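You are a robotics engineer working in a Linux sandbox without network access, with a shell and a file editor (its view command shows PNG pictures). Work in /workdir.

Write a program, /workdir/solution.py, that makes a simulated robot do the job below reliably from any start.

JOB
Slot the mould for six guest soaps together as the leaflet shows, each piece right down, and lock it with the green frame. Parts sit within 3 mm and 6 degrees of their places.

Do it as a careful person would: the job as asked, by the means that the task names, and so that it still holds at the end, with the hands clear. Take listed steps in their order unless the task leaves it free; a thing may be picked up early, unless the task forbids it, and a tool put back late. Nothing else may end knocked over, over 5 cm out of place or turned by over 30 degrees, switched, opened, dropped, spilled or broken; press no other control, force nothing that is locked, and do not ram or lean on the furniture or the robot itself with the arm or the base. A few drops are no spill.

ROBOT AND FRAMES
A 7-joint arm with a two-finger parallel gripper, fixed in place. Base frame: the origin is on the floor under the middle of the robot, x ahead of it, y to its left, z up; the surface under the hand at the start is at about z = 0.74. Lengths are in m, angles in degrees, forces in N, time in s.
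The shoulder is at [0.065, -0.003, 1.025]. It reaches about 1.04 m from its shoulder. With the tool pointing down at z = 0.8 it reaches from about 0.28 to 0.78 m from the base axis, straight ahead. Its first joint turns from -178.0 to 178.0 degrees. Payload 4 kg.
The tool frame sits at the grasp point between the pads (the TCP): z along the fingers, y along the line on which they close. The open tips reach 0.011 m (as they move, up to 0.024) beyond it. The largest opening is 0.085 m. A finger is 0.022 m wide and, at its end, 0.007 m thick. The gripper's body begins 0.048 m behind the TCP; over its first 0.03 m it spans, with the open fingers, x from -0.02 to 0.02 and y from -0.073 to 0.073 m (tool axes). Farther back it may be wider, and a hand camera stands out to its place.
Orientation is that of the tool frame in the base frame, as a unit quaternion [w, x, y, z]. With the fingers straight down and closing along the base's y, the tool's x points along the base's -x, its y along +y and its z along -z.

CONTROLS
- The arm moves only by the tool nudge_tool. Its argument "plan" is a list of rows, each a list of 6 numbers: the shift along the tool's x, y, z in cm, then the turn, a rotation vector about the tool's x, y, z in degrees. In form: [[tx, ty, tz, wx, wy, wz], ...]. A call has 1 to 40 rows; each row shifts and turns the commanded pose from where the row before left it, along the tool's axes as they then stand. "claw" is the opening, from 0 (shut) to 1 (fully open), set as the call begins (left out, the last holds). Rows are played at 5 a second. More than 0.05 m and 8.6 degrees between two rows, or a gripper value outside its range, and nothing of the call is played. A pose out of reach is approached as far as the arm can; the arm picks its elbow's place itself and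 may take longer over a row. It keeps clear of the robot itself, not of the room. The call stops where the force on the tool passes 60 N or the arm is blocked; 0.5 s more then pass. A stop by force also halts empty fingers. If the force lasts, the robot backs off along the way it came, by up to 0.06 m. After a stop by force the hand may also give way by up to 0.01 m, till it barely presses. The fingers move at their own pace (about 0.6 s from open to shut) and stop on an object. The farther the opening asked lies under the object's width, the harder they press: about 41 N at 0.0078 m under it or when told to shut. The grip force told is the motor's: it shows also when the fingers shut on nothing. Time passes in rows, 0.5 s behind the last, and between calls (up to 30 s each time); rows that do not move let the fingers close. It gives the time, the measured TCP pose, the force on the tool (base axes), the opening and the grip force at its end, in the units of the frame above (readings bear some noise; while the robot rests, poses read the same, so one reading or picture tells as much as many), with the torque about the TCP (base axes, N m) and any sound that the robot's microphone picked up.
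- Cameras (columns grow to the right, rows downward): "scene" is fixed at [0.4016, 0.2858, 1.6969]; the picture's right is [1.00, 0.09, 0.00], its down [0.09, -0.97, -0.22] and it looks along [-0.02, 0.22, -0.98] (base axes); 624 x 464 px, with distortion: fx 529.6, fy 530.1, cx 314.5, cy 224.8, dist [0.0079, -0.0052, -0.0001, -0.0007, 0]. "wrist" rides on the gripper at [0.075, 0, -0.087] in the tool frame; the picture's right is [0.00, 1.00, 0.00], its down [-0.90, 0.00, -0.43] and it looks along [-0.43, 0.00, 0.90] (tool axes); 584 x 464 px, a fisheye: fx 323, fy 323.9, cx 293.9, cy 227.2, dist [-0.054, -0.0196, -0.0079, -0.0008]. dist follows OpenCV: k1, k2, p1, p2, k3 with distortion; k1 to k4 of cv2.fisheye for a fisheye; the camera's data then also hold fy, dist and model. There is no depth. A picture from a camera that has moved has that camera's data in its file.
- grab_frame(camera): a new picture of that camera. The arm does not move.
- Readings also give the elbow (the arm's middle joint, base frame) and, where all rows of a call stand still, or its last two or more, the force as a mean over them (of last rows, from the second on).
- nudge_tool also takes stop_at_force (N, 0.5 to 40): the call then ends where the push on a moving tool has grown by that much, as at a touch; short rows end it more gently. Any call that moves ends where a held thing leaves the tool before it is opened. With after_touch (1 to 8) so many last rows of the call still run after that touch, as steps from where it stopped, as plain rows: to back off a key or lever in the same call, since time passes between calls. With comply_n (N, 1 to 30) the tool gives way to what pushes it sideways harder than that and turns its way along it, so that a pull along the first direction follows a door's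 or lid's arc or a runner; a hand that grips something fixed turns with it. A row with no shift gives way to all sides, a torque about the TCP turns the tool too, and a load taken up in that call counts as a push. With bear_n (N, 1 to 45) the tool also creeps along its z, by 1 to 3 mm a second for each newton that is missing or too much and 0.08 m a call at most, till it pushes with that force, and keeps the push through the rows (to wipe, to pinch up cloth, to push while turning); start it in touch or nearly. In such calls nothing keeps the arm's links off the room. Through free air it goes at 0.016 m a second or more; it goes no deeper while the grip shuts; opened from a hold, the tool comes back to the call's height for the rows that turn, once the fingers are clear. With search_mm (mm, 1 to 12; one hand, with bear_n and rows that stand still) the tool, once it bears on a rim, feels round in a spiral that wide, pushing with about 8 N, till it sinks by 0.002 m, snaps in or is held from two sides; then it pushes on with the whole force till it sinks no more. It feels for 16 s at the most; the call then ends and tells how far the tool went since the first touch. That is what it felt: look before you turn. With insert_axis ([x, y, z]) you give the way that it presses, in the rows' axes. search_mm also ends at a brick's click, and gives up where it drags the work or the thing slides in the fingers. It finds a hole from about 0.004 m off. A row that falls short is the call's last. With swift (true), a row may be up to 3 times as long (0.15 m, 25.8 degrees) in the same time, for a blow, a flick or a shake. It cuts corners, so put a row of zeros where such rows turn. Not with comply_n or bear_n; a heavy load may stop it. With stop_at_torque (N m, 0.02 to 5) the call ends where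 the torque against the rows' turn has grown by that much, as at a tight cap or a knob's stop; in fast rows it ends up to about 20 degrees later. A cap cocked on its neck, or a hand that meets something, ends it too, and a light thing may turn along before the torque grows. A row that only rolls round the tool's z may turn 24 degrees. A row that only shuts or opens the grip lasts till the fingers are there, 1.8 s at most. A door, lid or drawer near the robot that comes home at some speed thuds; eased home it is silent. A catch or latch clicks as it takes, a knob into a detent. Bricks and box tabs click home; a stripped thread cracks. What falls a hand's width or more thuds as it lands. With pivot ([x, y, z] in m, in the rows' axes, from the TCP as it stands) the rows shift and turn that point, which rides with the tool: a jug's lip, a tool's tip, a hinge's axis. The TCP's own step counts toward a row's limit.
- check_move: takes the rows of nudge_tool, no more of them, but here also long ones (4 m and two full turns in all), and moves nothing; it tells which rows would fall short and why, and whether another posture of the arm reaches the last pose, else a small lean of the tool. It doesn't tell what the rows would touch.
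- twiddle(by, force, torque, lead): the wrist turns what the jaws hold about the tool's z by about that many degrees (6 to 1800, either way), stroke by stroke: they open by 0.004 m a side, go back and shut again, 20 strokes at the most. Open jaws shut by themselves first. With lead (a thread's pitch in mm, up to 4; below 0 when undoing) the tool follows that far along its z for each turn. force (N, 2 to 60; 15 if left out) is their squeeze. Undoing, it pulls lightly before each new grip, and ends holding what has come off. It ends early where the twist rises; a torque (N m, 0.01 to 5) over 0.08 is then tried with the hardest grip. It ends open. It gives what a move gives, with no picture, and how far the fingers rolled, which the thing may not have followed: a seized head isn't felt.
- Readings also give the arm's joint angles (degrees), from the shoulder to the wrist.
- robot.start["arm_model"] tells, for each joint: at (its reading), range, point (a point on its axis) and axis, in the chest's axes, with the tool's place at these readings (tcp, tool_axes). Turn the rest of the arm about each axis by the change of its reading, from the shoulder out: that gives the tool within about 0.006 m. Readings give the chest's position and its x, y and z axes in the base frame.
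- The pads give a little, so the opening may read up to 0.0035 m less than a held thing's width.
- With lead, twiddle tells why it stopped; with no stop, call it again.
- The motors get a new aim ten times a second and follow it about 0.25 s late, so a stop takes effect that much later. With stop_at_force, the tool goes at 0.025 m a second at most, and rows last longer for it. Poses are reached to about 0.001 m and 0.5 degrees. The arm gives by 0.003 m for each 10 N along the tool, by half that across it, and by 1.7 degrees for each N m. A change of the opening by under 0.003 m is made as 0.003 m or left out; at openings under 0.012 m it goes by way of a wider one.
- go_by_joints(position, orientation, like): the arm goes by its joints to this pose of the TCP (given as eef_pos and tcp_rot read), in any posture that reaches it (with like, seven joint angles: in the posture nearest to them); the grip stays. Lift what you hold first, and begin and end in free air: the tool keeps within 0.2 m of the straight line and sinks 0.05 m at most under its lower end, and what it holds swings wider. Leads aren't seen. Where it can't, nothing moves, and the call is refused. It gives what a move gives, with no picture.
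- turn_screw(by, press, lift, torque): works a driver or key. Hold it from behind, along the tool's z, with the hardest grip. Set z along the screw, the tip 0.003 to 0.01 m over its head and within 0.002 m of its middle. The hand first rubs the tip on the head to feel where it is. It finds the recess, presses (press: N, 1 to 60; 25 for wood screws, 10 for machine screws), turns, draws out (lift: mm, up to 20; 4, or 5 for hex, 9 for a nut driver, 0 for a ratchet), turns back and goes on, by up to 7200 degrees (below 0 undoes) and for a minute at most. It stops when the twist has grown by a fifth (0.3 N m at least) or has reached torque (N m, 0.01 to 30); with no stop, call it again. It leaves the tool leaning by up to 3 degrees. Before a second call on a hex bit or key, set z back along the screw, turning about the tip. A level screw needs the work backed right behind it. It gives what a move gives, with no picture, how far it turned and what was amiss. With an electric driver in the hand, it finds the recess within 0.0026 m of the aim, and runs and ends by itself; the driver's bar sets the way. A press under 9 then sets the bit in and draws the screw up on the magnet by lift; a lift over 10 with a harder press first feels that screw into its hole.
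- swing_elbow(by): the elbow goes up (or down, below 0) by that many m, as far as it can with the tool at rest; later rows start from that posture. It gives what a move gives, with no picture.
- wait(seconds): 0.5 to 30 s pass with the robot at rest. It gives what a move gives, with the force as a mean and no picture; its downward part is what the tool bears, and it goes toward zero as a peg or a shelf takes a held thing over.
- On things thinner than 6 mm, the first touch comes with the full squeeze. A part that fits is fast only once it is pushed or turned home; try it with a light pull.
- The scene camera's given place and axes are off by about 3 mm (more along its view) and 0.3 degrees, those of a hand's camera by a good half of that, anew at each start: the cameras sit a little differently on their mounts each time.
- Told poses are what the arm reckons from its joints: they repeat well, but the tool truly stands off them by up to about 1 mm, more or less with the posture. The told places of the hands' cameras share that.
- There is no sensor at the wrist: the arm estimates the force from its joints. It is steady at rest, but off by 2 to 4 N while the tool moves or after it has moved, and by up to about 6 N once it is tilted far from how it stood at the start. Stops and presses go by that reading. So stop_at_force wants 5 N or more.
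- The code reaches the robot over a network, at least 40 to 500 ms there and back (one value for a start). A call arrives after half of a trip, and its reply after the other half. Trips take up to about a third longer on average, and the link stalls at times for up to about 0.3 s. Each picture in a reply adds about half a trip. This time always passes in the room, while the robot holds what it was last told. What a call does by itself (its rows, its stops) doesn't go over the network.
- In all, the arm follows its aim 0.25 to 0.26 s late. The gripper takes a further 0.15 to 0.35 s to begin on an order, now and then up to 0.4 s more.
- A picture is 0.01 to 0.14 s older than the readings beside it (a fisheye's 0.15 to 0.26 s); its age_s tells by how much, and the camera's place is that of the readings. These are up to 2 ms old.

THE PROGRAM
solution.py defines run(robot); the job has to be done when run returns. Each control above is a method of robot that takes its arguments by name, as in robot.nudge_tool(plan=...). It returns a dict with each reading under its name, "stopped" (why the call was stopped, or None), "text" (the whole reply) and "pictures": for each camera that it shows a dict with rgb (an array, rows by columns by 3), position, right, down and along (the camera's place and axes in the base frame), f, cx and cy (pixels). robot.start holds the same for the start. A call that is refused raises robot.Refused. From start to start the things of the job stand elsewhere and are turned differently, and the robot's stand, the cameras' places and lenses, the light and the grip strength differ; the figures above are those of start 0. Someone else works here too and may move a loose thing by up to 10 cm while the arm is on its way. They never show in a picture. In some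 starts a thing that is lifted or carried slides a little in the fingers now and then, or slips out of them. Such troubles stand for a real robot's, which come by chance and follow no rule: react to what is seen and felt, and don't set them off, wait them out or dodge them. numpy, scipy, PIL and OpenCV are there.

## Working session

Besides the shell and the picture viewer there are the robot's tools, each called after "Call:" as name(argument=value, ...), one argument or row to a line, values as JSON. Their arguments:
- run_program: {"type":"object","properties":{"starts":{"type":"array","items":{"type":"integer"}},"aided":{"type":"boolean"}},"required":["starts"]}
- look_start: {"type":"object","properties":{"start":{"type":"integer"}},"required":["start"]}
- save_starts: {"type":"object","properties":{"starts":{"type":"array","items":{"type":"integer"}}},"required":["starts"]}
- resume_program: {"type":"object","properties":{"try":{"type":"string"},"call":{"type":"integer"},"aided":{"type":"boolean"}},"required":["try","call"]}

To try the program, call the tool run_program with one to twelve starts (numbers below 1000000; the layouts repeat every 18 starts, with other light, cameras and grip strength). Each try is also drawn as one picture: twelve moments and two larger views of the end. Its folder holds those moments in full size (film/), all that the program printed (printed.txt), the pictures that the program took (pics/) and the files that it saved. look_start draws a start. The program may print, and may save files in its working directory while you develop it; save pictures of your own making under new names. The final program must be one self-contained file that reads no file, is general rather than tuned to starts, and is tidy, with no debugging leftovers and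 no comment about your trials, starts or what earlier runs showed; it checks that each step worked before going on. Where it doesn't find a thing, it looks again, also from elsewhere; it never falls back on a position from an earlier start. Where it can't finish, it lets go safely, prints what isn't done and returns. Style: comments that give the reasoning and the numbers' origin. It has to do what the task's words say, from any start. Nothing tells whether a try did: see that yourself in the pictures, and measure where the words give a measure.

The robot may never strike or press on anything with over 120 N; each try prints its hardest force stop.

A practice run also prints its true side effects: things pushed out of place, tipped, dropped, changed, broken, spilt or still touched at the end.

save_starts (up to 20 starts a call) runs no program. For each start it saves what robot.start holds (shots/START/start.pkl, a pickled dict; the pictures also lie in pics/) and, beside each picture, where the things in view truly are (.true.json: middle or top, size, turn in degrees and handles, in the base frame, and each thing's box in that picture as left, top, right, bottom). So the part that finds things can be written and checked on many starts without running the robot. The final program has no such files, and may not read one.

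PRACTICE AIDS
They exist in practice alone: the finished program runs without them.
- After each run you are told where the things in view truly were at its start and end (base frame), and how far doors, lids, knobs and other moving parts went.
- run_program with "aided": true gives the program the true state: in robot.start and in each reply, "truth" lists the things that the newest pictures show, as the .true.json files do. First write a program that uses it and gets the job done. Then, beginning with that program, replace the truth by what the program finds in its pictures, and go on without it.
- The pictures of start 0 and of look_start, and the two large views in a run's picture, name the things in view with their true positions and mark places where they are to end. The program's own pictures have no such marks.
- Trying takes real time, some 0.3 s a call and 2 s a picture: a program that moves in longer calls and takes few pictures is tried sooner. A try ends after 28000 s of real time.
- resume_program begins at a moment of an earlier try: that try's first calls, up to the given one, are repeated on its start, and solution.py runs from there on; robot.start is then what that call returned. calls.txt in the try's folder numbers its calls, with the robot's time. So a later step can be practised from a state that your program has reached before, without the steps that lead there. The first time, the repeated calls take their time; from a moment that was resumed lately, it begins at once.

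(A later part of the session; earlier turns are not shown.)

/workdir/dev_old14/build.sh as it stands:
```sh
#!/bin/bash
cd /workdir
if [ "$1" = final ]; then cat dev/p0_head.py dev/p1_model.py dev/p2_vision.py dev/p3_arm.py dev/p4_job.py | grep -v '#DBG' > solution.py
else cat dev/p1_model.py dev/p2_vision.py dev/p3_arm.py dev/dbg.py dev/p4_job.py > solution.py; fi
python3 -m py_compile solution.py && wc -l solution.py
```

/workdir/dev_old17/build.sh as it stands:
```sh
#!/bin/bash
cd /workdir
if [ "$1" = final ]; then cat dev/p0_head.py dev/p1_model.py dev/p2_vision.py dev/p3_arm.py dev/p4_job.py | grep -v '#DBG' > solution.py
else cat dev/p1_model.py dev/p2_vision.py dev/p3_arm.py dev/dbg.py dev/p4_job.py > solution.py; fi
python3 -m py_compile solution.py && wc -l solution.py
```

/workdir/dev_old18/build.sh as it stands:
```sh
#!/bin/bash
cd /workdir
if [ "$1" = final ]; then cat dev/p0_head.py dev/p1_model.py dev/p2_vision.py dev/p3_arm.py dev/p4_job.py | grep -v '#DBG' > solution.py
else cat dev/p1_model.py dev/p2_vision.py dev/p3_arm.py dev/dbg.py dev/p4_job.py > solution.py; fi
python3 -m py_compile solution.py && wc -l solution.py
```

```bash
cd /workdir; ls; ls dev; wc -l dev/p*.py; cat dev/build.sh; ls runs
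```

```text
__pycache__
dev
dev_old14
dev_old17
dev_old18
pics
runs
shots
solution.py
start0
ba.py
base_lib.py
build.sh
dbg.py
exp.py
geo.py
h1.py
h_common.py
lib.py
old_p4_job.py
p1_model.py
p2_vision.py
p3_arm.py
p4_place.py
p5_plan.py
p6_job.py
r.py
s.sh
t1.py
t10.py
t11.py
t12.py
t13.py
t14.py
t15.py
t16.py
t17.py
t2.py
t3.py
t4.py
t5.py
t6.py
t7.py
t8.py
t9.py
v.py
  231 dev/p1_model.py
  409 dev/p2_vision.py
  230 dev/p3_arm.py
  264 dev/p4_place.py
  257 dev/p5_plan.py
  407 dev/p6_job.py
 1798 total
#!/bin/bash
# build.sh [final | harness-file]
cd /workdir
P="dev/p4_place.py dev/p5_plan.py dev/p6_job.py"
if [ "$1" = final ]; then cat dev/p0_head.py dev/p1_model.py dev/p2_vision.py dev/p3_arm.py $P | grep -v '#DBG' > solution.py
else cat dev/p1_model.py dev/p2_vision.py dev/p3_arm.py dev/dbg.py $P $1 > solution.py; fi
python3 -m py_compile solution.py && wc -l solution.py
002_start9
003_start9
004_start9
005_start9
006_start9
007_start9
008_start0
009_start13
010_start13
011_start13
012_start13
013_start13
014_start13
014_start4
015_start13
015_start4
016_start2
016_start4
016_start5
016_start6
017_start4
017_start5
018_start0
018_start1
018_start12
018_start8
019_start8
020_start2
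020_start6
```

```bash
cd /workdir; cat dev/p1_model.py dev/p2_vision.py
```

```text
from collections import namedtuple
from functools import lru_cache
from itertools import chain, islice, product

import cv2
import numpy as np
from scipy.spatial import cKDTree
from scipy.spatial.transform import Rotation

MM = 0.001
DEG = np.pi / 180
TABLE_Z = 0.74


# ---------------------------------------------------------------- poses

def pose(x=0.0, y=0.0, z=0.0, yaw=0.0, pitch=0.0, roll=0.0):
    """A 4x4 pose from metres and degrees."""
    angles = np.array([yaw, pitch, roll]) * DEG
    (ca, cb, cc), (sa, sb, sc) = np.cos(angles), np.sin(angles)
    return np.array([[ca * cb, ca * sb * sc - sa * cc, ca * sb * cc + sa * sc, x],
                     [sa * cb, sa * sb * sc + ca * cc, sa * sb * cc - ca * sc, y],
                     [-sb, cb * sc, cb * cc, z],
                     [0, 0, 0, 1]])


def twist(v):
    """A 4x4 pose from a shift and a rotation vector."""
    T = np.eye(4)
    T[:3, :3] = Rotation.from_rotvec(v[3:]).as_matrix()
    T[:3, 3] = v[:3]
    return T


def gap(A, B):
    """Shift and rotation vector that lead from pose A to pose B, in A's axes."""
    D = inv(A) @ B
    return np.r_[D[:3, 3], Rotation.from_matrix(D[:3, :3]).as_rotvec()]


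def inv(T):
    return np.linalg.inv(T)


def apply(T, points):
    return points @ T[:3, :3].T + T[:3, 3]


def heading(T):
    return np.degrees(np.arctan2(T[1, 0], T[0, 0]))


def wrap(degrees):
    return (degrees + 180.0) % 360.0 - 180.0


def raised(T, dz):
    return pose(z=dz) @ T


def level(T, z):
    return pose(T[0, 3], T[1, 3], z, yaw=heading(T))


def angle(a, b):
    return np.degrees(np.arctan2(np.linalg.norm(np.cross(a, b)), np.dot(a, b)))


def spread(x, y, z, roll, pitch, yaw):
    """Standard deviations of a pose, given in mm and degrees."""
    return np.array([x * MM, y * MM, z * MM, roll * DEG, pitch * DEG, yaw * DEG])


# ---------------------------------------------------------------- the parts

def inside(points, boxes, margin=0.0):
    return ((points[:, None] > boxes[:, 0] - margin) & (points[:, None] < boxes[:, 1] + margin)).all(2).any(1)


def entry(eye, rays, boxes):
    """At what multiple of its length each ray from the eye enters a box; infinite if it misses them all."""
    rays = np.where(np.abs(rays) < 1e-9, 1e-9, rays)[:, None]
    a = (boxes[:, 0] + 0.02 * MM - eye) / rays
    b = (boxes[:, 1] - 0.02 * MM - eye) / rays
    enter, leave = np.minimum(a, b).max(2), np.maximum(a, b).min(2)
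    return np.where((enter < leave) & (leave > 0), enter, np.inf).min(1)


class Shape:
    """A union of boxes (x0, x1, y0, y1, z0, z1 in mm), with points strewn along its outer edges.

    The origin lies in the middle of the underside; x runs along the part, z points up.
    """

    def __init__(self, name, hue, boxes):
        self.name, self.hue = name, hue
        self.boxes = np.sort(np.reshape(boxes, (-1, 3, 2)), axis=2).transpose(0, 2, 1) * MM
        self.low, self.high = self.boxes[:, 0].min(0), self.boxes[:, 1].max(0)
        self.hull, self.middle = np.array([[self.low, self.high]]), (self.low + self.high) / 2
        self.corners = np.array([[[box[i, 0], box[j, 1], box[k, 2]] for i, j, k in np.ndindex(2, 2, 2)]
                                 for box in self.boxes])
        points, ways, outs = [], [], []
        for low, high in self.boxes:
            for along in range(3):
                b, c = np.eye(3)[(along + 1) % 3], np.eye(3)[(along + 2) % 3]
                length = high[along] - low[along]
                # Short edges get closer points: they alone fix a plate along its length.
                count = int(np.clip(length / (1.0 * MM), 2, max(8, length / (3.0 * MM))))
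                margin = min(1.0 * MM, 0.35 * length)
                steps = np.linspace(margin, length - margin, count)[:, None] * np.eye(3)[along]
                for corner in (0 * b, b, c, b + c):
                    line = low + corner * (high - low) + steps
                    # Round an outer edge, exactly one of the four quarters is solid.
                    solid = sum(inside(line + (i * b + j * c) * 0.05 * MM, self.boxes).astype(int)
                                for i in (1, -1) for j in (1, -1))
                    points.append(line[solid == 1])
                    ways += [np.eye(3)[along]] * len(points[-1])
                    outs += [2 * corner - b - c] * len(points[-1])
        self.points, self.ways, self.outs = np.vstack(points), np.array(ways), np.array(outs)

    def lowest(self, place):
        return apply(place, self.corners)[..., 2].min()

    def holds(self, points, margin=0.0):
        """Which points lie within the shape, or within margin of it."""
        found = inside(points, self.hull, margin)
        found[found] = inside(points[found], self.boxes, margin)
        return found

    def hit(self, place, eye, rays):
        """At what multiple of its length each ray of the room meets the shape standing at this place."""
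        eye, rays = apply(inv(place), eye), rays @ place[:3, :3]
        found = entry(eye, rays, self.hull)
        found[found < np.inf] = entry(eye, rays[found < np.inf], self.boxes)
        return found


def clash(a, place_a, b, place_b, margin):
    """Whether two shapes come within margin of each other: then an edge of one passes through the other."""
    between = inv(place_b) @ place_a
    corners = apply(between, a.corners)
    if not ((corners.max(1) > b.low - margin) & (corners.min(1) < b.high + margin)).all(1).any():
        return False
    return b.holds(apply(between, a.points), margin).any() or a.holds(apply(inv(between), b.points), margin).any()


def both(make):
    return make(1) + make(-1)


def rails(half_length, channels):
    return [(-half_length, half_length, y + s * half, y + s * (half + 5), 6, 18)
            for y, half in channels for s in (1, -1)]


# Hues are log(red / green) and log(blue / green), which shade and exposure hardly change.
BLUE, BROWN, TAN = (-0.20, 0.13), (0.37, -0.32), (0.26, -0.49)
RED, WHITE, GREEN = (0.72, -0.27), (0.03, -0.07), (-0.46, -0.32)

BASE = Shape("base", BROWN, [(-109.8, 109.8, -67.8, 67.8, 0, 8), (-100.8, 100.8, -41.8, 41.8, 8, 16)]
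             + both(lambda s: [(-109.8, 109.8, s * 51.1, s * 67.8, 8, 16),
                               (s * 100.8, s * 109.8, -51.1, 51.1, 8, 16)]))
SIDE = Shape("side", TAN, [(-99.8, 99.8, -3.85, 0.85, 0, 55), (-99.8, 99.8, -8.9, -3.85, 39, 45),
                      (-26.3, 26.3, 0.85, 3.85, 0, 55)]
             + both(lambda s: [(s * 31.7, s * 84.3, 0.85, 3.85, 0, 55),
                               (s * 93.7, s * 99.8, 0.85, 3.85, 0, 55)]))
END = Shape("end", RED, [(-44.7, 44.7, -3.8, 3.8, 0, 47)])
SHORT = Shape("short divider", WHITE, [(-44.7, 44.7, -1.95, 1.95, 0, 23)]
              + both(lambda s: [(s * 2.7, s * 44.7, -1.95, 1.95, 23, 47)]))
LONG = Shape("long divider", WHITE, [(-84.2, 84.2, -1.95, 1.95, 24.5, 47), (-26.2, 26.2, -1.95, 1.95, 0, 24.5)]
             + both(lambda s: [(s * 31.7, s * 84.2, -1.95, 1.95, 0, 24.5)]))
FRAME = Shape("frame", GREEN, both(lambda s: [(-110.7, 110.7, s * 51.5, s * 60.8, 0, 12),
                                       (s * 101.1, s * 110.7, -51.5, 51.5, 0, 12),
                                       (s * 101.1, s * 110.7, -16, 16, 12, 34)]))
LONG_RACK = Shape("rack of the long parts", TAN, [(-80, 80, -60, 60, 0, 6)]
                  + rails(80, [(-44, 5), (0, 5), (44, 3)]))
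SHORT_RACK = Shape("rack of the short parts", TAN, [(-105, 105, -36, 36, 0, 6)]
                   + rails(105, [(-23, 5), (23, 3)]))


def claw(opening):
    return float(np.clip(opening / 0.085, 0, 1))


def finger_reach(opening):
    """How far the tips stand beyond the TCP: 24 mm shut, 11 mm open, on the links' arc."""
    return 0.024 - 0.013 * claw(opening) ** 2


@lru_cache(maxsize=None)
def gripper(opening):
    """The hand at an opening in whole mm, in the tool frame: body, wrist, camera, and the fingers, whose
    links stand farther out step by step, as the hand camera shows them."""
    y, tip = opening / 2, finger_reach(opening * MM) / MM
    knuckle = 58 + 0.36 * y
    steps = [(11, y + 7, 0), (14, y + 17, 20), (20, y + 29, 44), (14, (y + 29 + knuckle) / 2, 60), (20, knuckle, 74)]
    return Shape("hand", None, [(-20, 20, -45, 45, -65, -48), (-45, 45, -47, 47, -300, -65), (45, 100, -25, 25, -120, -70)]
                 + both(lambda s: [(-x, x, s * y, s * out, -85, tip - back) for x, out, back in steps]))


@lru_cache(maxsize=None)
def blinkers(opening):
    """Generous boxes round what the hand hides from its camera, at an opening in whole mm."""
    y, tip = opening / 2, finger_reach(opening * MM) / MM + 1.5
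    return Shape("hand", None, [(-22, 22, -45, 45, -140, -56), (-38, 38, -45, 45, -140, -67)] + both(lambda s: [
        (-13, 13, s * (y + 0.5), s * (y + 16), tip - 40, tip),
        (-20, 20, s * (y + 3), s * (y + 19), -90, tip - 48),
        (-20, 20, s * (y + 6), s * 75, -90, tip - 53)]))


class Body:
    """A thing with a pose, relative to its parent: another body, HAND, or None for the room."""

    def __init__(self, shape, local, parent=None):
        self.shape, self.local, self.parent = shape, local, parent

    def world(self, tool=None):
        if self.parent is None:
            return self.local
        if self.parent is HAND:
            return tool @ self.local
        return self.parent.world(tool) @ self.local

    def chain(self):
        return [self] + (self.parent.chain() if isinstance(self.parent, Body) else [])

    def held(self):
        return self.chain()[-1].parent is HAND


HAND = "hand"


# ---------------------------------------------------------------- seeing

# The hand camera's told place in the tool frame; its view leans 25.5 degrees towards the fingers.
CAMERA = pose(0.075, 0, -0.087, pitch=-25.5) @ pose(yaw=90)


def camera_pose(picture):
    T = pose(*picture["position"])
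    T[:3, :3] = Rotation.from_matrix(np.c_[picture["right"], picture["down"], picture["along"]]).as_matrix()
    return T


def hues(rgb):
    logs = np.log(rgb + 0.02)
    return logs[..., [0, 2]] - logs[..., 1:2]


class View:
    """One picture with its camera."""

    def __init__(self, picture, told, opening):
        self.lens, self.told, self.opening = picture, told, opening
        self.rgb = np.asarray(picture["rgb"], np.float32) / 255
        self.on_hand = picture.get("model") == "fisheye"
        self.tool = told @ inv(CAMERA) if self.on_hand else None
        # Blur mixes light, not grey levels: only with the gamma undone does an edge stay in its place.
        self.light = cv2.GaussianBlur(self.rgb ** 2.2, (0, 0), 0.6)
        # The table top, by far the largest blue thing, tells the camera's colour cast and exposure.
        colours = self.rgb[::3, ::3][self.rgb[::3, ::3, 2] > 0.3]
        every = hues(colours)
        blueness = every[:, 1] - every[:, 0]
        table = (blueness > 0.6 * np.percentile(blueness, 90)) & (every[:, 1] > 0)
        self.cast = np.median(every[table], axis=0) - BLUE if table.sum() > 500 else np.zeros(2)
        self.exposure = np.median(colours[table, 1]) if table.sum() > 500 else 0.55

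    def project(self, points):
        """Pixels of points given in the camera's axes."""
        lens, k = self.lens, self.lens["dist"]
        x, y, z = points.T
        if self.on_hand:
            r = np.hypot(x, y) + 1e-12
            a = np.arctan2(r, z)
            scale = a * (1 + k[0] * a ** 2 + k[1] * a ** 4 + k[2] * a ** 6 + k[3] * a ** 8) / r
            u, v = x * scale, y * scale
        else:
            x, y = x / np.maximum(z, 1e-3), y / np.maximum(z, 1e-3)
            r2 = np.minimum(x * x + y * y, 2.0)
            scale = 1 + k[0] * r2 + k[1] * r2 ** 2 + k[4] * r2 ** 3
            u = x * scale + 2 * k[2] * x * y + k[3] * (r2 + 2 * x * x)
            v = y * scale + 2 * k[3] * x * y + k[2] * (r2 + 2 * y * y)
        return np.c_[lens["f"] * u + lens["cx"], lens["fy"] * v + lens["cy"]]

    def rays(self, pixels):
        """Unit rays of pixels in the camera's axes; the lens bends them alike all round its centre."""
        centre, angles = np.array([self.lens["cx"], self.lens["cy"]]), np.linspace(0, 62 if self.on_hand else 45, 99) * DEG
        radii = self.project(np.c_[np.sin(angles), 0 * angles, np.cos(angles)])[:, 0] - centre[0]
        out = (pixels - centre) * [1, self.lens["f"] / self.lens["fy"]]
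        radius = np.linalg.norm(out, axis=1) + 1e-9
        off_axis = np.interp(radius, radii, angles)
        return np.c_[out * (np.sin(off_axis) / radius)[:, None], np.cos(off_axis)]

    def covers(self, points, pixels):
        """Which points fall within the picture; the fisheye's round field ends at about 57 degrees."""
        rows, columns = self.rgb.shape[:2]
        ahead = points[:, 2] > np.cos(57 * DEG) * np.linalg.norm(points, axis=1)
        return ahead & (pixels > 3).all(1) & (pixels < [columns - 4, rows - 4]).all(1)

    def likeness(self, rgb, hue, width):
        """How near these colours are to a hue, from 0 to 1."""
        return np.exp(-0.5 * ((hues(rgb) - self.cast - hue) ** 2).sum(-1) / width ** 2)

    def edges(self, outline, radius):
        """Offsets along the outline's normals, in quarter pixels, and at each the slope of the light and
        the contrast in grey levels. An edge with another hue on its inner side counts for less."""
        steps = np.arange(-radius - 2, radius + 2.01, 0.25)
        across = outline.pixels[:, None] + steps[:, None] * outline.normals[:, None]
        along = np.c_[-outline.normals[:, 1], outline.normals[:, 0]][:, None]
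        light = np.maximum(np.mean([cv2.remap(self.light, (across + side * along).astype(np.float32), None,
                                              cv2.INTER_CUBIC, borderMode=cv2.BORDER_REPLICATE)
                                    for side in (-1, 0, 1)], axis=0), 0)
        grey = light ** (1 / 2.2)
        slope = np.linalg.norm(light[:, 9:-3] - light[:, 3:-9], axis=2)
        contrast = 255 * np.linalg.norm(grey[:, 9:-3] - grey[:, 3:-9], axis=2) / 1.5
        like = self.likeness(grey, outline.body.shape.hue, 0.2)
        own = np.where(outline.inner[:, None], np.minimum(like[:, :-12], like[:, 12:]), like[:, :-12])
        return steps[6:-6], slope, contrast, 0.15 + 0.85 * own

    def nearest_edges(self, outline, radius):
        """For each point: the offset in pixels to the most likely edge, and how sure that edge is (0 to 1)."""
        steps, slope, contrast, own = self.edges(outline, radius)
        peak = np.zeros(slope.shape, bool)
        peak[:, 2:-2] = (slope[:, 2:-2] >= slope[:, 1:-3]) & (slope[:, 2:-2] > slope[:, 3:-1])
        merit = peak * contrast * own * np.exp(-0.5 * (steps / radius) ** 2)
        row, best = np.arange(len(merit)), np.clip(merit.argmax(1), 2, len(steps) - 3)
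        a, b, c = slope[row, best - 2], slope[row, best], slope[row, best + 2]
        offset = steps[best] + 0.5 * np.clip(0.5 * (a - c) / np.minimum(a - 2 * b + c, -1e-9), -1, 1)
        # Grain alone gives a contrast of about 2 grey levels.
< truncated lines 331-383 >
...s @ pose(yaw=yaw)[:2, :2].T / CELL + 49) * 16))
        cv2.fillConvexPoly(mask, hull, 1, shift=4)
    return mask


class Scene:
    """What is known of the things, and the fitting of their edges to pictures."""

    def __init__(self):
        self.bodies = []
        self.mount = np.zeros(6)

    def camera(self, view):
        return view.told @ twist(self.mount) if view.on_hand else view.told

    def present(self, view):
        return [b for b in self.bodies if view.on_hand or not b.held()]

    def screens(self, view):
        """The shapes that can hide something in a view, with their places."""
        hand = [(blinkers(round(view.opening / MM)), view.tool)] if view.on_hand else []
        return [(b.shape, b.world(view.tool)) for b in self.present(view)] + hand

    def visible(self, view, camera, points):
        """Which points of the room are in the picture and behind neither the hand nor a known thing."""
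        seen, eye = apply(inv(camera), points), camera[:3, 3]
        index = np.flatnonzero(view.covers(seen, view.project(seen)))
        for shape, place in self.screens(view):
            index = index[shape.hit(place, eye, points[index] - eye) >= 1]
        return index

    def outlines(self, view, camera, bodies):
        """The outlines of these bodies, of what they carry, and of what is in the hand."""
        found = []
        for body in self.present(view):
            if not body.held() and not any(b in bodies for b in body.chain()):
                continue
            index = self.visible(view, camera, apply(body.world(view.tool), body.shape.points))
            if len(index):
                found.append(Outline(body, index, view, camera))
        if found:
            # Two edges less than 3 pixels apart merge in the blur and pull each other off.
            every = np.vstack([o.pixels for o in found])
            tree = cKDTree(every)
            for o in found:
                distance, other = tree.query(o.pixels, k=12, distance_upper_bound=5)
                apart = every[np.minimum(other, len(every) - 1)] - o.pixels[:, None]
                across = np.abs(np.einsum("nkj,nj->nk", apart, o.normals))
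                along = np.sqrt(np.maximum((apart ** 2).sum(2) - across ** 2, 0))
                crowded = ((distance < 5) & (across > 0.5) & (across < 3) & (along > 1.5)).any(1)
                o.weight = o.weight * np.where(crowded, 0.5 if o.body.held() else 0.1, 1)
        return found

    def fit(self, views, free, radii=(4, 3, 2, 1.5, 1.5), mount=None, slack=None):
        """Move the free bodies till their edges lie on those of the pictures.

        free maps a body to its spread, or to (spread, expected pose). With mount, the hand camera's
        seat is fitted too; with slack, each picture may have been taken that far from where it is told.
        """
        bodies = list(free)
        sigma = [free[b][0] if isinstance(free[b], tuple) else free[b] for b in bodies]
        expected = [free[b][1] if isinstance(free[b], tuple) else b.local for b in bodies]
        fixed = np.full(6, 1e-9)
        sigma += [fixed if mount is None else mount] + [fixed if slack is None else slack] * len(views)
        # Blur makes a body look a little fatter or thinner. That must not pass for its being nearer or
        # farther, so each body has a swell as a further unknown.
        stiffness = np.r_[np.concatenate(sigma), np.full(len(bodies), 0.15 * MM)] ** -2.0
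        slips = np.zeros((len(views), 6))
        seat = 6 * len(bodies)
        for radius in radii:
            off = np.concatenate([gap(e, b.local) for e, b in zip(expected, bodies)]
                                 + [self.mount * (mount is not None), slips.ravel(), np.zeros(len(bodies))])
            normal, pull = np.diag(stiffness), -stiffness * off
            for n, view in enumerate(views):
                shift = view.tool @ twist(slips[n]) @ inv(view.tool) if view.on_hand else np.eye(4)
                camera = shift @ self.camera(view)
                for o in self.outlines(view, camera, bodies):
                    movers = [b for b in o.body.chain() if b in free]
                    if not movers:
                        continue
                    offset, sure = view.nearest_edges(o, radius)
                    # Edge places are good to about half a pixel; faint and far-off ones count less.
                    weight = o.weight * sure ** 2 / (1 + (offset / (0.3 * radius)) ** 2) / 0.5 ** 2
                    J = np.zeros((len(offset), len(off)))
                    for b in movers:
                        at = 6 * bodies.index(b)
                        J[:, at:at + 6] = o.jacobian(inv(camera) @ b.world(view.tool))
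                    J[:, bodies.index(movers[0]) - len(bodies)] = o.swell
                    if view.on_hand:
                        J[:, seat:seat + 6] = -o.jacobian(np.eye(4))
                        J[:, seat + 6 * n + 6:seat + 6 * n + 12] = -o.jacobian(inv(CAMERA))
                    normal += J.T @ (J * weight[:, None])
                    pull += J.T @ (weight * offset)
            step = np.linalg.solve(normal, pull)
            self.swells = step[-len(bodies):] * 1e3  #DBG
            step = step[:-len(bodies)].reshape(-1, 6)
            for b, s in zip(bodies, step):
                b.local = b.local @ twist(s)
            self.mount = self.mount + step[len(bodies)]
            slips += step[len(bodies) + 1:]
        return slips

    def match(self, view, bodies, ways=(0, 1)):
        """The share of these bodies' edges that the picture shows within a pixel.

        A thing that was shifted along its length still matches with its long edges, so the edges that
        run along two of its axes are counted apart and the worse share is told.
        """
        hits, due = np.zeros(2), np.zeros(2)
        for o in self.outlines(view, self.camera(view), bodies):
            if o.body in bodies:
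                offset, sure = view.nearest_edges(o, 2)
                hit = (np.abs(offset) < 1) * sure
                kinds = o.ways[:, ways] * (o.weight * np.where(o.inner, 0.25 + 0.75 * sure, 1))[:, None]
                hits, due = hits + hit @ kinds, due + kinds.sum(0)
        overall = hits.sum() / max(due.sum(), 10)
        return ((hits + 2 * overall) / (due + 2)).min()

    def search(self, view, body, limits):
        """Try all poses of a body (with what it carries) within limits, in three of its six ways."""
        camera = self.camera(view)
        mine = [o for o in self.outlines(view, camera, [body]) if body in o.body.chain()]
        if not mine:
            return
        ways = np.flatnonzero(limits)
        J = np.vstack([o.jacobian(inv(camera) @ body.world(view.tool))[:, ways] for o in mine])
        # Edges across the body are few, but they alone tell where it is along its length.
        weight = np.concatenate([o.weight * (2 - o.ways[:, 0]) for o in mine])
        radius = int(np.clip((np.abs(J) @ limits[ways]).max(), 4, 60))
        found = [view.edges(o, radius) for o in mine]
        steps = found[0][0]
        merit = weight[:, None] * np.vstack([(0.3 + np.tanh(contrast / 15)) * own for _, _, contrast, own in found])
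        # The grid is so fine that most points move by 1.5 pixels at the most from node to node.
        counts = np.clip(np.percentile(np.abs(J), 97, axis=0) * limits[ways] / 1.5, 1, 16).astype(int)
        grid = np.stack(np.meshgrid(*[np.linspace(-1, 1, 2 * c + 1) for c in counts]), -1).reshape(-1, len(ways))
        # Among poses that look alike, the one nearest to the present one wins.
        score = -np.linalg.norm(grid, axis=1)
        grid = (grid * limits[ways]).astype(np.float32)
        for j, m in zip(J.astype(np.float32), merit):
            score += m[np.clip(np.rint((grid @ j - steps[0]) * 4).astype(int), 0, len(steps) - 1)]
        body.local = body.local @ twist(np.eye(6)[:, ways] @ grid[score.argmax()])

    def chart(self, view, grid, hue, z):
        """How like a hue the picture is at the nodes of a level grid."""
        seen = apply(inv(self.camera(view)), np.c_[grid.reshape(-1, 2), np.full(grid.size // 2, z)])
        pixels = view.project(seen)
        pixels = np.where(view.covers(seen, pixels)[:, None], pixels, -9).reshape(grid.shape)
        return cv2.remap(view.likeness(view.rgb, hue, 0.13).astype(np.float32), pixels.astype(np.float32), None,
                         cv2.INTER_LINEAR)

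    def sweep(self, view, body, count=2):
        """The few flat poses at which the picture's colours look most like the body with all it carries."""
        camera = self.camera(view)
        grid = plan_grid(camera[:3, 3] + camera[:3, 2] * (TABLE_Z - camera[2, 3]) / min(camera[2, 2], -0.5))
        flat = pose(*body.local[:2, 3], yaw=heading(body.local))
        layers = {}
        for part in self.bodies:
            if body in part.chain():
                corners = apply(inv(flat) @ part.world(), part.shape.corners)
                top = round(float(corners[..., 2].max(1).min()), 3)
                layers.setdefault((part.shape.hue, top), []).extend(corners[..., :2])
        charts = [self.chart(view, grid, hue, top) for hue, top in layers]
        best, yaws = np.full(grid.shape[:2], -np.inf), np.zeros(grid.shape[:2])
        for yaw in range(0, 360, 6):
            score = 0
            for chart, outlines in zip(charts, layers.values()):
                # The hue counts for a pose inside the outline, and against it in a band 12 mm wide round it.
                mask = stencil(outlines, yaw)
                band = cv2.dilate(mask, cv2.getStructuringElement(cv2.MORPH_ELLIPSE, (9, 9))) - mask
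                score = score + cv2.filter2D(chart, -1, mask / mask.sum() - band / band.sum()) / len(charts)
            yaws[score > best] = yaw
            best = np.maximum(best, score)
        found = []
        for _ in range(count):
            at = np.unravel_index(best.argmax(), best.shape)
            found.append((best[at], pose(*grid[at], yaw=yaws[at]) @ inv(flat) @ body.local))
            best[np.linalg.norm(grid - grid[at], axis=2) < 0.04] = -np.inf
        return found


class Traces:
    """What a view says of a piece that has gone astray, for every second pixel.

    evidence is 1 where the colour is the piece's although something else should be seen, -1 where it is
    the colour that should be seen, and 0 where that cannot be told. depth is the way to what should be seen.
    """

    def __init__(self, scene, view, hue):
        self.view, self.camera = view, scene.camera(view)
        rgb = cv2.GaussianBlur(view.rgb, (0, 0), 1.0)[::2, ::2]
        size = rgb.shape[:2]
        pixels = 2.0 * np.indices(size)[::-1].reshape(2, -1).T
        rays = view.rays(pixels)
        self.rays = rays @ self.camera[:3, :3].T
        depth, due = np.full(len(rays), np.inf), np.tile(BLUE, (len(rays), 1))
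        for shape, place in scene.screens(view):
            hit = shape.hit(place, self.camera[:3, 3], self.rays)
            due[hit < depth] = shape.hue or hue
            depth = np.minimum(depth, hit)
        seen = hues(rgb).reshape(-1, 2) - view.cast
        own, other = np.linalg.norm(seen - hue, axis=1), np.linalg.norm(seen - due, axis=1)
        # Dark pixels have no hue to speak of, and next to a known thing of the same hue nothing is sure.
        unsure = cv2.dilate(np.uint8((due == hue).all(1)).reshape(size), np.ones((5, 5))).ravel() > 0
        brightness = rgb.max(2).ravel() / view.exposure
        most = 1.0 * (own < 0.2) * (brightness > 0.35) * ~unsure
        # The gloss on the dark base looks just like a white piece in the shade.
        most[(due == BROWN).all(1) & (brightness < 1) & (hue == WHITE)] *= 0.1
        self.evidence = (np.clip((other - own) / 0.12, -1, most) * view.covers(rays, pixels)).reshape(size)
        self.depth = depth.reshape(size)

    def patches(self, shape):
        """The middles of the patches that may be this shape, largest first; they are taken as 2 cm high."""
        count, labels = cv2.connectedComponents(
            cv2.morphologyEx(np.uint8(self.evidence > 0.5), cv2.MORPH_OPEN, np.ones((2, 2))))
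        eye, found = self.camera[:3, 3], []
        for label in range(1, count):
            rays = self.rays[labels.ravel() == label]
            way = (TABLE_Z + 0.02 - eye[2]) / min(rays[:, 2].mean(), -0.2)
            found.append((len(rays) * (2 * way / self.view.lens["f"]) ** 2, eye + way * rays.mean(0)))
        most = 3 * np.sort(shape.high - shape.low)[1:].prod()
        return [middle for size, middle in sorted(found, key=lambda f: -f[0]) if 100 * MM ** 2 < size < most]

    def score(self, shape, points, turns, middles):
        """For many poses: the evidence summed over the shape's silhouette, from points strewn through it."""
        seen = apply(inv(self.camera), (points @ turns.transpose(0, 2, 1) + middles[:, None]).reshape(-1, 3))
        column, row = np.clip(np.rint(self.view.project(seen) / 2).astype(int), 0, np.flip(self.depth.shape) - 1).T
        evidence = self.evidence[row, column]
        # What a known thing hides says nothing, unless it shows the piece after all.
        hidden = np.linalg.norm(seen, axis=1) > self.depth[row, column] + 2 * MM
        evidence = np.where(hidden, np.minimum(-evidence, 0) - 0.1, evidence).reshape(len(turns), -1).mean(1)
        sight = np.einsum("nij,ni->nj", turns, middles - self.camera[:3, 3])
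        sizes = shape.boxes[:, 1] - shape.boxes[:, 0]
        faces = (sizes.prod(1)[:, None] / sizes).sum(0)
        return evidence * (np.abs(sight) @ faces) / np.linalg.norm(sight, axis=1) ** 3


def hunt(traces, shape, near, rng):
    """The pose, turned any way, at which a shape near this place best covers its traces in all views.

    Random poses are bred: the best twentieth of each round is copied with ever smaller changes.
    """
    points = rng.uniform(shape.low, shape.high, (2000, 3))
    points = points[shape.holds(points)][:120] - shape.middle
    corners = shape.corners.reshape(-1, 3) - shape.middle
    count = 2000
    turns = Rotation.from_quat(rng.normal(size=(count, 4))).as_matrix()
    middles = near + rng.normal(size=(count, 3)) * [0.02, 0.02, 0.03]
    for scale in np.geomspace(1, 0.07, 14):
        # Nothing lies under the table, or higher than on top of the mould.
        lowest = (turns[:, 2] @ corners.T).min(1)
        middles[:, 2] = np.clip(middles[:, 2], TABLE_Z - lowest, TABLE_Z + 0.07 - lowest)
        order = np.argsort(-sum(t.score(shape, points, turns, middles) for t in traces))
        best = pose(*middles[order[0]])
        best[:3, :3] = turns[order[0]]
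        parents, vigour = order[np.arange(count) % (count // 20)], scale * rng.uniform(0, 1, (count, 1))
        middles = middles[parents] + rng.normal(size=(count, 3)) * 0.015 * vigour
        turns = turns[parents] @ Rotation.from_rotvec(rng.normal(size=(count, 3)) * [40, 20, 20] * DEG * vigour).as_matrix()
    return best @ pose(*-shape.middle)
```

```bash
cd /workdir; sed -n 95,160p dev/p2_vision.py; cat dev/p3_arm.py
```

```text
        merit = peak * contrast * own * np.exp(-0.5 * (steps / radius) ** 2)
        row, best = np.arange(len(merit)), np.clip(merit.argmax(1), 2, len(steps) - 3)
        a, b, c = slope[row, best - 2], slope[row, best], slope[row, best + 2]
        offset = steps[best] + 0.5 * np.clip(0.5 * (a - c) / np.minimum(a - 2 * b + c, -1e-9), -1, 1)
        # Grain alone gives a contrast of about 2 grey levels.
        sure = np.clip((contrast[row, best] - 2) / 8, 0, 1) * np.minimum(2 * own[row, best], 1)
        return offset, sure * (merit.max(1) > 0)


class Outline:
    """The edge points of one body that a view should show."""

    def __init__(self, body, index, view, camera):
        self.body, self.ways = body, body.shape.ways[index]
        place = inv(camera) @ body.world(view.tool)
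        self.points = apply(place, body.shape.points[index])
        self.pixels = view.project(self.points)
        slopes = np.stack([(view.project(self.points + 1e-6 * e) - self.pixels) / 1e-6 for e in np.eye(3)], 2)
        tangents = np.einsum("nij,nj->ni", slopes, self.ways @ place[:3, :3].T)
        length = np.linalg.norm(tangents, axis=1) + 1e-9
        self.normals = np.c_[-tangents[:, 1], tangents[:, 0]] / length[:, None]
        self.pull = np.einsum("ni,nij->nj", self.normals, slopes)
        # Normals point away from the body; swell is how many pixels an edge moves as the body grows.
        swell = (self.pull * (body.shape.outs[index] @ place[:3, :3].T)).sum(1)
        sign = np.where(swell < 0, -1, 1)[:, None]
        self.normals, self.pull, self.swell = self.normals * sign, self.pull * sign, np.abs(swell)
        # An inner edge has a face of the body in view on either side, and often hardly any contrast.
        sight = (inv(place)[:3, 3] - body.shape.points[index]) * body.shape.outs[index]
        self.inner = (sight > 0.1 * np.linalg.norm(sight, axis=1)[:, None]).sum(1) == 2
        # An edge seen end-on tells nothing, and one on the underside is blurred by its own shadow.
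        self.weight = np.clip(length / np.linalg.norm(self.pull, axis=1) / 0.5, 0, 1) ** 2
        if not body.held():
            heights = apply(body.world(), body.shape.points[index])[:, 2] - body.shape.lowest(body.world())
            self.weight *= np.where(heights < 1.5 * MM, 0.2, 1)
        # The camera lies in the plane of a held plate, so only edges across the plate tell how it has slid.
        self.blind = np.zeros((len(index), 6), bool)
        if body.held() and body.shape is not FRAME:
            self.blind[:, [0, 2, 4]] = self.ways[:, 1:2] == 0

    def jacobian(self, frame):
        """Pixels that the points move along their normals per twist of a frame (given in camera axes)."""
        pull = self.pull @ frame[:3, :3]
        return np.c_[pull, np.cross(apply(inv(frame), self.points), pull)] * ~self.blind


CELL = 3 * MM


def plan_grid(middle):
    steps = np.arange(-0.6, 0.6, CELL)
    return np.stack(np.meshgrid(middle[0] + steps, middle[1] + steps), -1)


def stencil(outlines, yaw):
    """Convex outlines, turned by yaw and filled in on a small grid round their origin."""
    mask = np.zeros((99, 99), np.float32)
    for corners in outlines:
        hull = cv2.convexHull(np.int32((corners @ pose(yaw=yaw)[:2, :2].T / CELL + 49) * 16))
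        cv2.fillConvexPoly(mask, hull, 1, shift=4)
    return mask


class Scene:
    """What is known of the things, and the fitting of their edges to pictures."""

    def __init__(self):


# ---------------------------------------------------------------- moving

FLIP = pose(roll=180)          # a tool that points down, in the axes of an upright thing
TRAVEL_Z = TABLE_Z + 0.145     # the mould's 63 mm, the 55 mm of a held side, and the 25 mm that it may slide
SWING_Z = TABLE_Z + 0.26       # a move by the joints may sink by 5 cm, and it swings a long piece wide
STILL = [0.0] * 6


class Dropped(Exception):
    """The held piece has left the fingers."""


class Arm:
    """Absolute tool poses on top of nudge_tool, whose rows add up from the last commanded pose."""

    def __init__(self, robot):
        self.robot = robot
        self.reading, self.seen = robot.start, None
        self.aim = self.tool
        self.holding = False
        self.errors = []
        self.camera_at(robot.start["pictures"]["wrist"])
        model = robot.start["arm_model"]
        points = np.array(model["point"])
        self.shoulder = np.array(robot.start["chest position"]) + [points[0, 0], points[0, 1], points[1, 2]]
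        self.upper, self.fore = np.linalg.norm(points[[3, 5]] - points[[1, 3]], axis=1)
        self.hand_length = np.linalg.norm(np.array(model["tcp"]) - points[5])

    @property
    def tool(self):
        """The tool's pose; a hand picture tells its turn ten times finer than the readings do."""
        if self.seen is not None:
            return self.seen
        w, x, y, z = self.reading["tcp_rot"]
        T = pose(*self.reading["eef_pos"])
        T[:3, :3] = Rotation.from_quat([x, y, z, w]).as_matrix()
        return T

    @property
    def opening(self):
        return self.reading["width"]

    @property
    def upthrust(self):
        return self.reading["wrist_force"][2]

    def check_hold(self):
        # The thinnest piece keeps the fingers about 3 mm apart.
        if self.holding and (self.opening < 1.2 * MM or "left the tool" in (self.reading["stopped"] or "")):
            raise Dropped

    def camera_at(self, picture):
        """The hand camera's pose in the frame of the tool's readings.

        Its told pose is off from those by a shift and a turn that stay the same in the room, a millimetre
        and a tenth of a degree or so. The mean over all pictures takes the readings' rounding out of them.
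        """
        told, due = camera_pose(picture), self.tool @ CAMERA
        self.errors.append(np.r_[(due - told)[:3, 3], Rotation.from_matrix((due @ inv(told))[:3, :3]).as_rotvec()])
        error = twist(np.mean(self.errors, axis=0))
        told[:3, :3] = error[:3, :3] @ told[:3, :3]
        return pose(*error[:3, 3]) @ told

    def look(self, camera="wrist"):
        # A picture is up to 0.26 s old and the arm creeps on for a moment, so let it come to rest first.
        self.reading, self.seen = self.robot.wait(seconds=0.5), None
        self.check_hold()
        reply = self.robot.grab_frame(camera=camera)
        picture = reply["pictures"][camera]
        view = View(picture, self.camera_at(picture) if camera == "wrist" else camera_pose(picture), self.opening)
        if view.on_hand and np.abs(mmdeg(gap(self.tool, view.tool))[:3]).max() > 0.5: say("   TOOLDIFF", mmdeg(gap(self.tool, view.tool)))  #DBG
        view.truth = reply.get("truth")  #DBG
        self.seen = view.tool
        return view

    # ------------------------------------------------------------ reach

    def wrist(self, T):
        return apply(T, np.array([0, 0, -self.hand_length])) - self.shoulder

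    def spare(self, T):
        """How much longer the arm is than this pose needs."""
        return self.upper + self.fore - np.linalg.norm(self.wrist(T))

    def swivel(self, T):
        """The last joint's angle at a pose that points down, with the elbow straight up; it ends at 175."""
        x, y, _ = self.wrist(T)
        return wrap(heading(T) - np.arctan2(y, x) / DEG)

    def joints(self, T, like=None):
        """The joint angles at any pose, with the elbow straight up. Of the wrist's two postures, that with
        the forearm rolled less is taken, or that which the arm has at the pose like."""
        x, y, z = wrist = self.wrist(T)
        upper, fore, bearing = self.upper, self.fore, np.arctan2(y, x) / DEG
        elbow = np.arccos(np.clip((wrist @ wrist - upper ** 2 - fore ** 2) / (2 * upper * fore), -1, 1))
        lift = np.arctan2(np.hypot(x, y), z) - np.arctan2(fore * np.sin(elbow), upper + fore * np.cos(elbow))
        forearm = pose(yaw=bearing, pitch=(lift + elbow) / DEG)
        roll, bend, spin = Rotation.from_matrix((inv(forearm) @ T)[:3, :3]).as_euler("ZYZ", degrees=True)
        if abs(roll) > 90 if like is None else self.joints(like)[5] < 0:
            roll, bend, spin = wrap(roll + 180), -bend, spin + 180
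        return [float(a) for a in (bearing, lift / DEG, 0, elbow / DEG, -roll, bend, wrap(180 - spin))]

    def within_reach(self, T):
        """The pose, drawn in towards the shoulder as far as it must be to leave the elbow a little bent."""
        wrist = self.wrist(T)
        most = np.sqrt(max((self.upper + self.fore - 0.008) ** 2 - wrist[2] ** 2, 0.01))
        return pose(*(wrist[:2] * min(0, most / np.hypot(*wrist[:2]) - 1))) @ T

    def aloft(self, T):
        return self.within_reach(raised(T, max(0, SWING_Z - T[2, 3])))

    def manages(self, T):
        """Whether the arm can come down to a pose from aloft with some degrees left in every joint,
        and without the wrist coming straight, where it would spin round."""
        if self.spare(T) < 0.01:
            return False
        low, high = self.joints(T), self.joints(self.aloft(T), like=T)
        return (np.abs(np.subtract(low, high)).max() < 60
                and all(j[3] < 138 and 15 < abs(j[5]) < 110 and abs(j[6]) < 160 for j in (low, high)))

    # ------------------------------------------------------------ moves

    def play(self, rows, **options):
        """Play rows; tells whether they ran to their end."""
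        for first in range(0, len(rows), 40):
            plan = rows[first:first + 40]
            self.reading, self.seen = self.robot.nudge_tool(plan=plan, **options), None
            if self.reading.get("sound") or "heard" in self.reading["text"]: say("   SOUND", self.reading.get("sound"), [l for l in self.reading["text"].split("\n") if "heard" in l or "sound" in l])  #DBG
            path = [self.aim]
            for row in plan:
                start, way = path[-1], np.r_[np.divide(row[:3], 100), np.multiply(row[3:], DEG)]
                path += [start @ twist(way * share) for share in (0.25, 0.5, 0.75, 1)]
            self.aim = path[-1]
            done = not self.reading["stopped"] and "out of reach" not in self.reading["text"]
            if not done:
                say("   stopped:", (self.reading["stopped"] or "")[:70], self.reading["wrist_force"], [l for l in self.reading["text"].split("\n") if "reach" in l], self.reading["joint angles"])  #DBG
                # After a touch the commanded pose stays on the rows' line, as far along as the tool got.
                misses = [np.linalg.norm(gap(T, self.tool) * [1, 1, 1, 0.1, 0.1, 0.1]) for T in path]
                self.aim = path[np.argmin(misses)] if min(misses) < 3 * MM else self.tool
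            self.check_hold()
            if not done:
                return False
        return True

    def move(self, *poses, step=0.04, turn=7.0, **options):
        """Go through these poses in straight lines, by at most step and turn a row."""
        rows, here = [], self.aim
        for goal in poses:
            start, way = here, gap(here, goal)
            count = int(max(1, np.ceil(np.linalg.norm(way[:3]) / step),
                            np.ceil(np.linalg.norm(way[3:]) / DEG / turn)))
            for k in range(1, count + 1):
                there = start @ twist(way * k / count)
                row = gap(here, there)
                rows.append([float(v) for v in np.r_[row[:3] * 100, row[3:] / DEG]])
                here = there
        return self.play(rows + [STILL], **options)

    def grip(self, opening):
        self.holding = False
        self.play([STILL], claw=claw(opening))

    def trim(self):
        """In free air, learn from where the tool landed.

        The arm lands in steps of about a millimetre, so only half of a small miss is taken for real.
        """
        miss = gap(self.aim, self.tool)
        small = np.linalg.norm(miss[:3]) < 1.3 * MM and np.linalg.norm(miss[3:]) < 0.7 * DEG
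        self.aim = self.aim @ twist(miss * (0.5 if small else 1))

    def swing(self, goal, like=None):
        """Go by the joints to a pose in free air; tells whether the arm got there with its elbow up."""
        try:
            self.reading, self.seen = self.robot.go_by_joints(
                position=goal[:3, 3].tolist(), like=self.joints(goal, like),
                orientation=np.roll(Rotation.from_matrix(goal[:3, :3]).as_quat(), 1).tolist()), None
        except self.robot.Refused:
            say("   swing refused", np.array(self.joints(goal, like)))  #DBG
            return False
        self.aim = self.tool
        say("   swung", np.array(self.joints(goal, like)).round(), self.reading["joint angles"], self.reading["clock"], self.reading["stopped"])  #DBG
        self.check_hold()
        angles = self.reading["joint angles"]
        return np.linalg.norm(gap(goal, self.tool)[:3]) < 0.01 and abs(angles[2]) < 30

    def straighten(self):
        """Bring the arm into its plain posture, in which every joint has room on both sides."""
        x, y, _ = self.wrist(self.tool)
        return any(self.swing(pose(*self.shoulder[:2], TABLE_Z + 0.33, yaw=np.arctan2(y, x) / DEG + aside)
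                              @ pose(x=radius, yaw=90) @ FLIP)
                   for aside, radius in ((0, 0.45), (0, 0.38), (20, 0.45), (-20, 0.45), (0, 0.52)))

    def reach_round(self, goal, **options):
        """Up, round by the joints, and down. Straight lines between poses that lean far would wind the wrist up."""
        self.move(self.aloft(self.aim), **options)
        over = self.aloft(goal)
        if not (self.swing(over, goal) or self.straighten() and self.swing(over, goal)):
            return False
        done = self.move(goal, step=0.02)
        self.trim()
        return done

    def travel(self, goal, pivot=np.eye(4), **options):
        """Up, across and down to a pose, turning the way round that keeps the last joint off its end.

        The pivot, a pose in the tool frame, goes across in a straight line.
        """
        if angle(self.aim[:3, 2], [0, 0, -1]) > 28 and self.reach_round(self.within_reach(goal), **options):
            return True
        here = self.aim
        height = max(TRAVEL_Z, here[2, 3], goal[2, 3])
        first, last = raised(here, height - here[2, 3]) @ pivot, raised(goal, height - goal[2, 3]) @ pivot
        swivel, joint = self.swivel(here), self.reading["joint angles"][6]
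        if abs(swivel - joint) > 180:
            swivel += 360 * np.sign(joint - swivel)
        orbit = wrap(heading(goal) - self.swivel(goal) - heading(here) + self.swivel(here))
        turn = self.swivel(goal) - swivel + orbit
        lean = Rotation.from_matrix((inv(pose(yaw=turn) @ here) @ goal)[:3, :3]).as_rotvec()
        count = int(max(1, np.ceil(np.linalg.norm(last[:3, 3] - first[:3, 3]) / 0.03), np.ceil(abs(turn) / 6.5)))
        poses = []
        for share in np.linspace(0, 1, count + 1):
            T = pose(yaw=turn * share) @ here @ twist(np.r_[0, 0, 0, lean * share]) @ pivot
            T[:3, 3] = first[:3, 3] + share * (last[:3, 3] - first[:3, 3])
            poses.append(self.within_reach(T @ inv(pivot)))
        done = self.move(*poses, self.within_reach(goal), step=0.04, turn=8.0, **options)
        self.trim()
        return done
```

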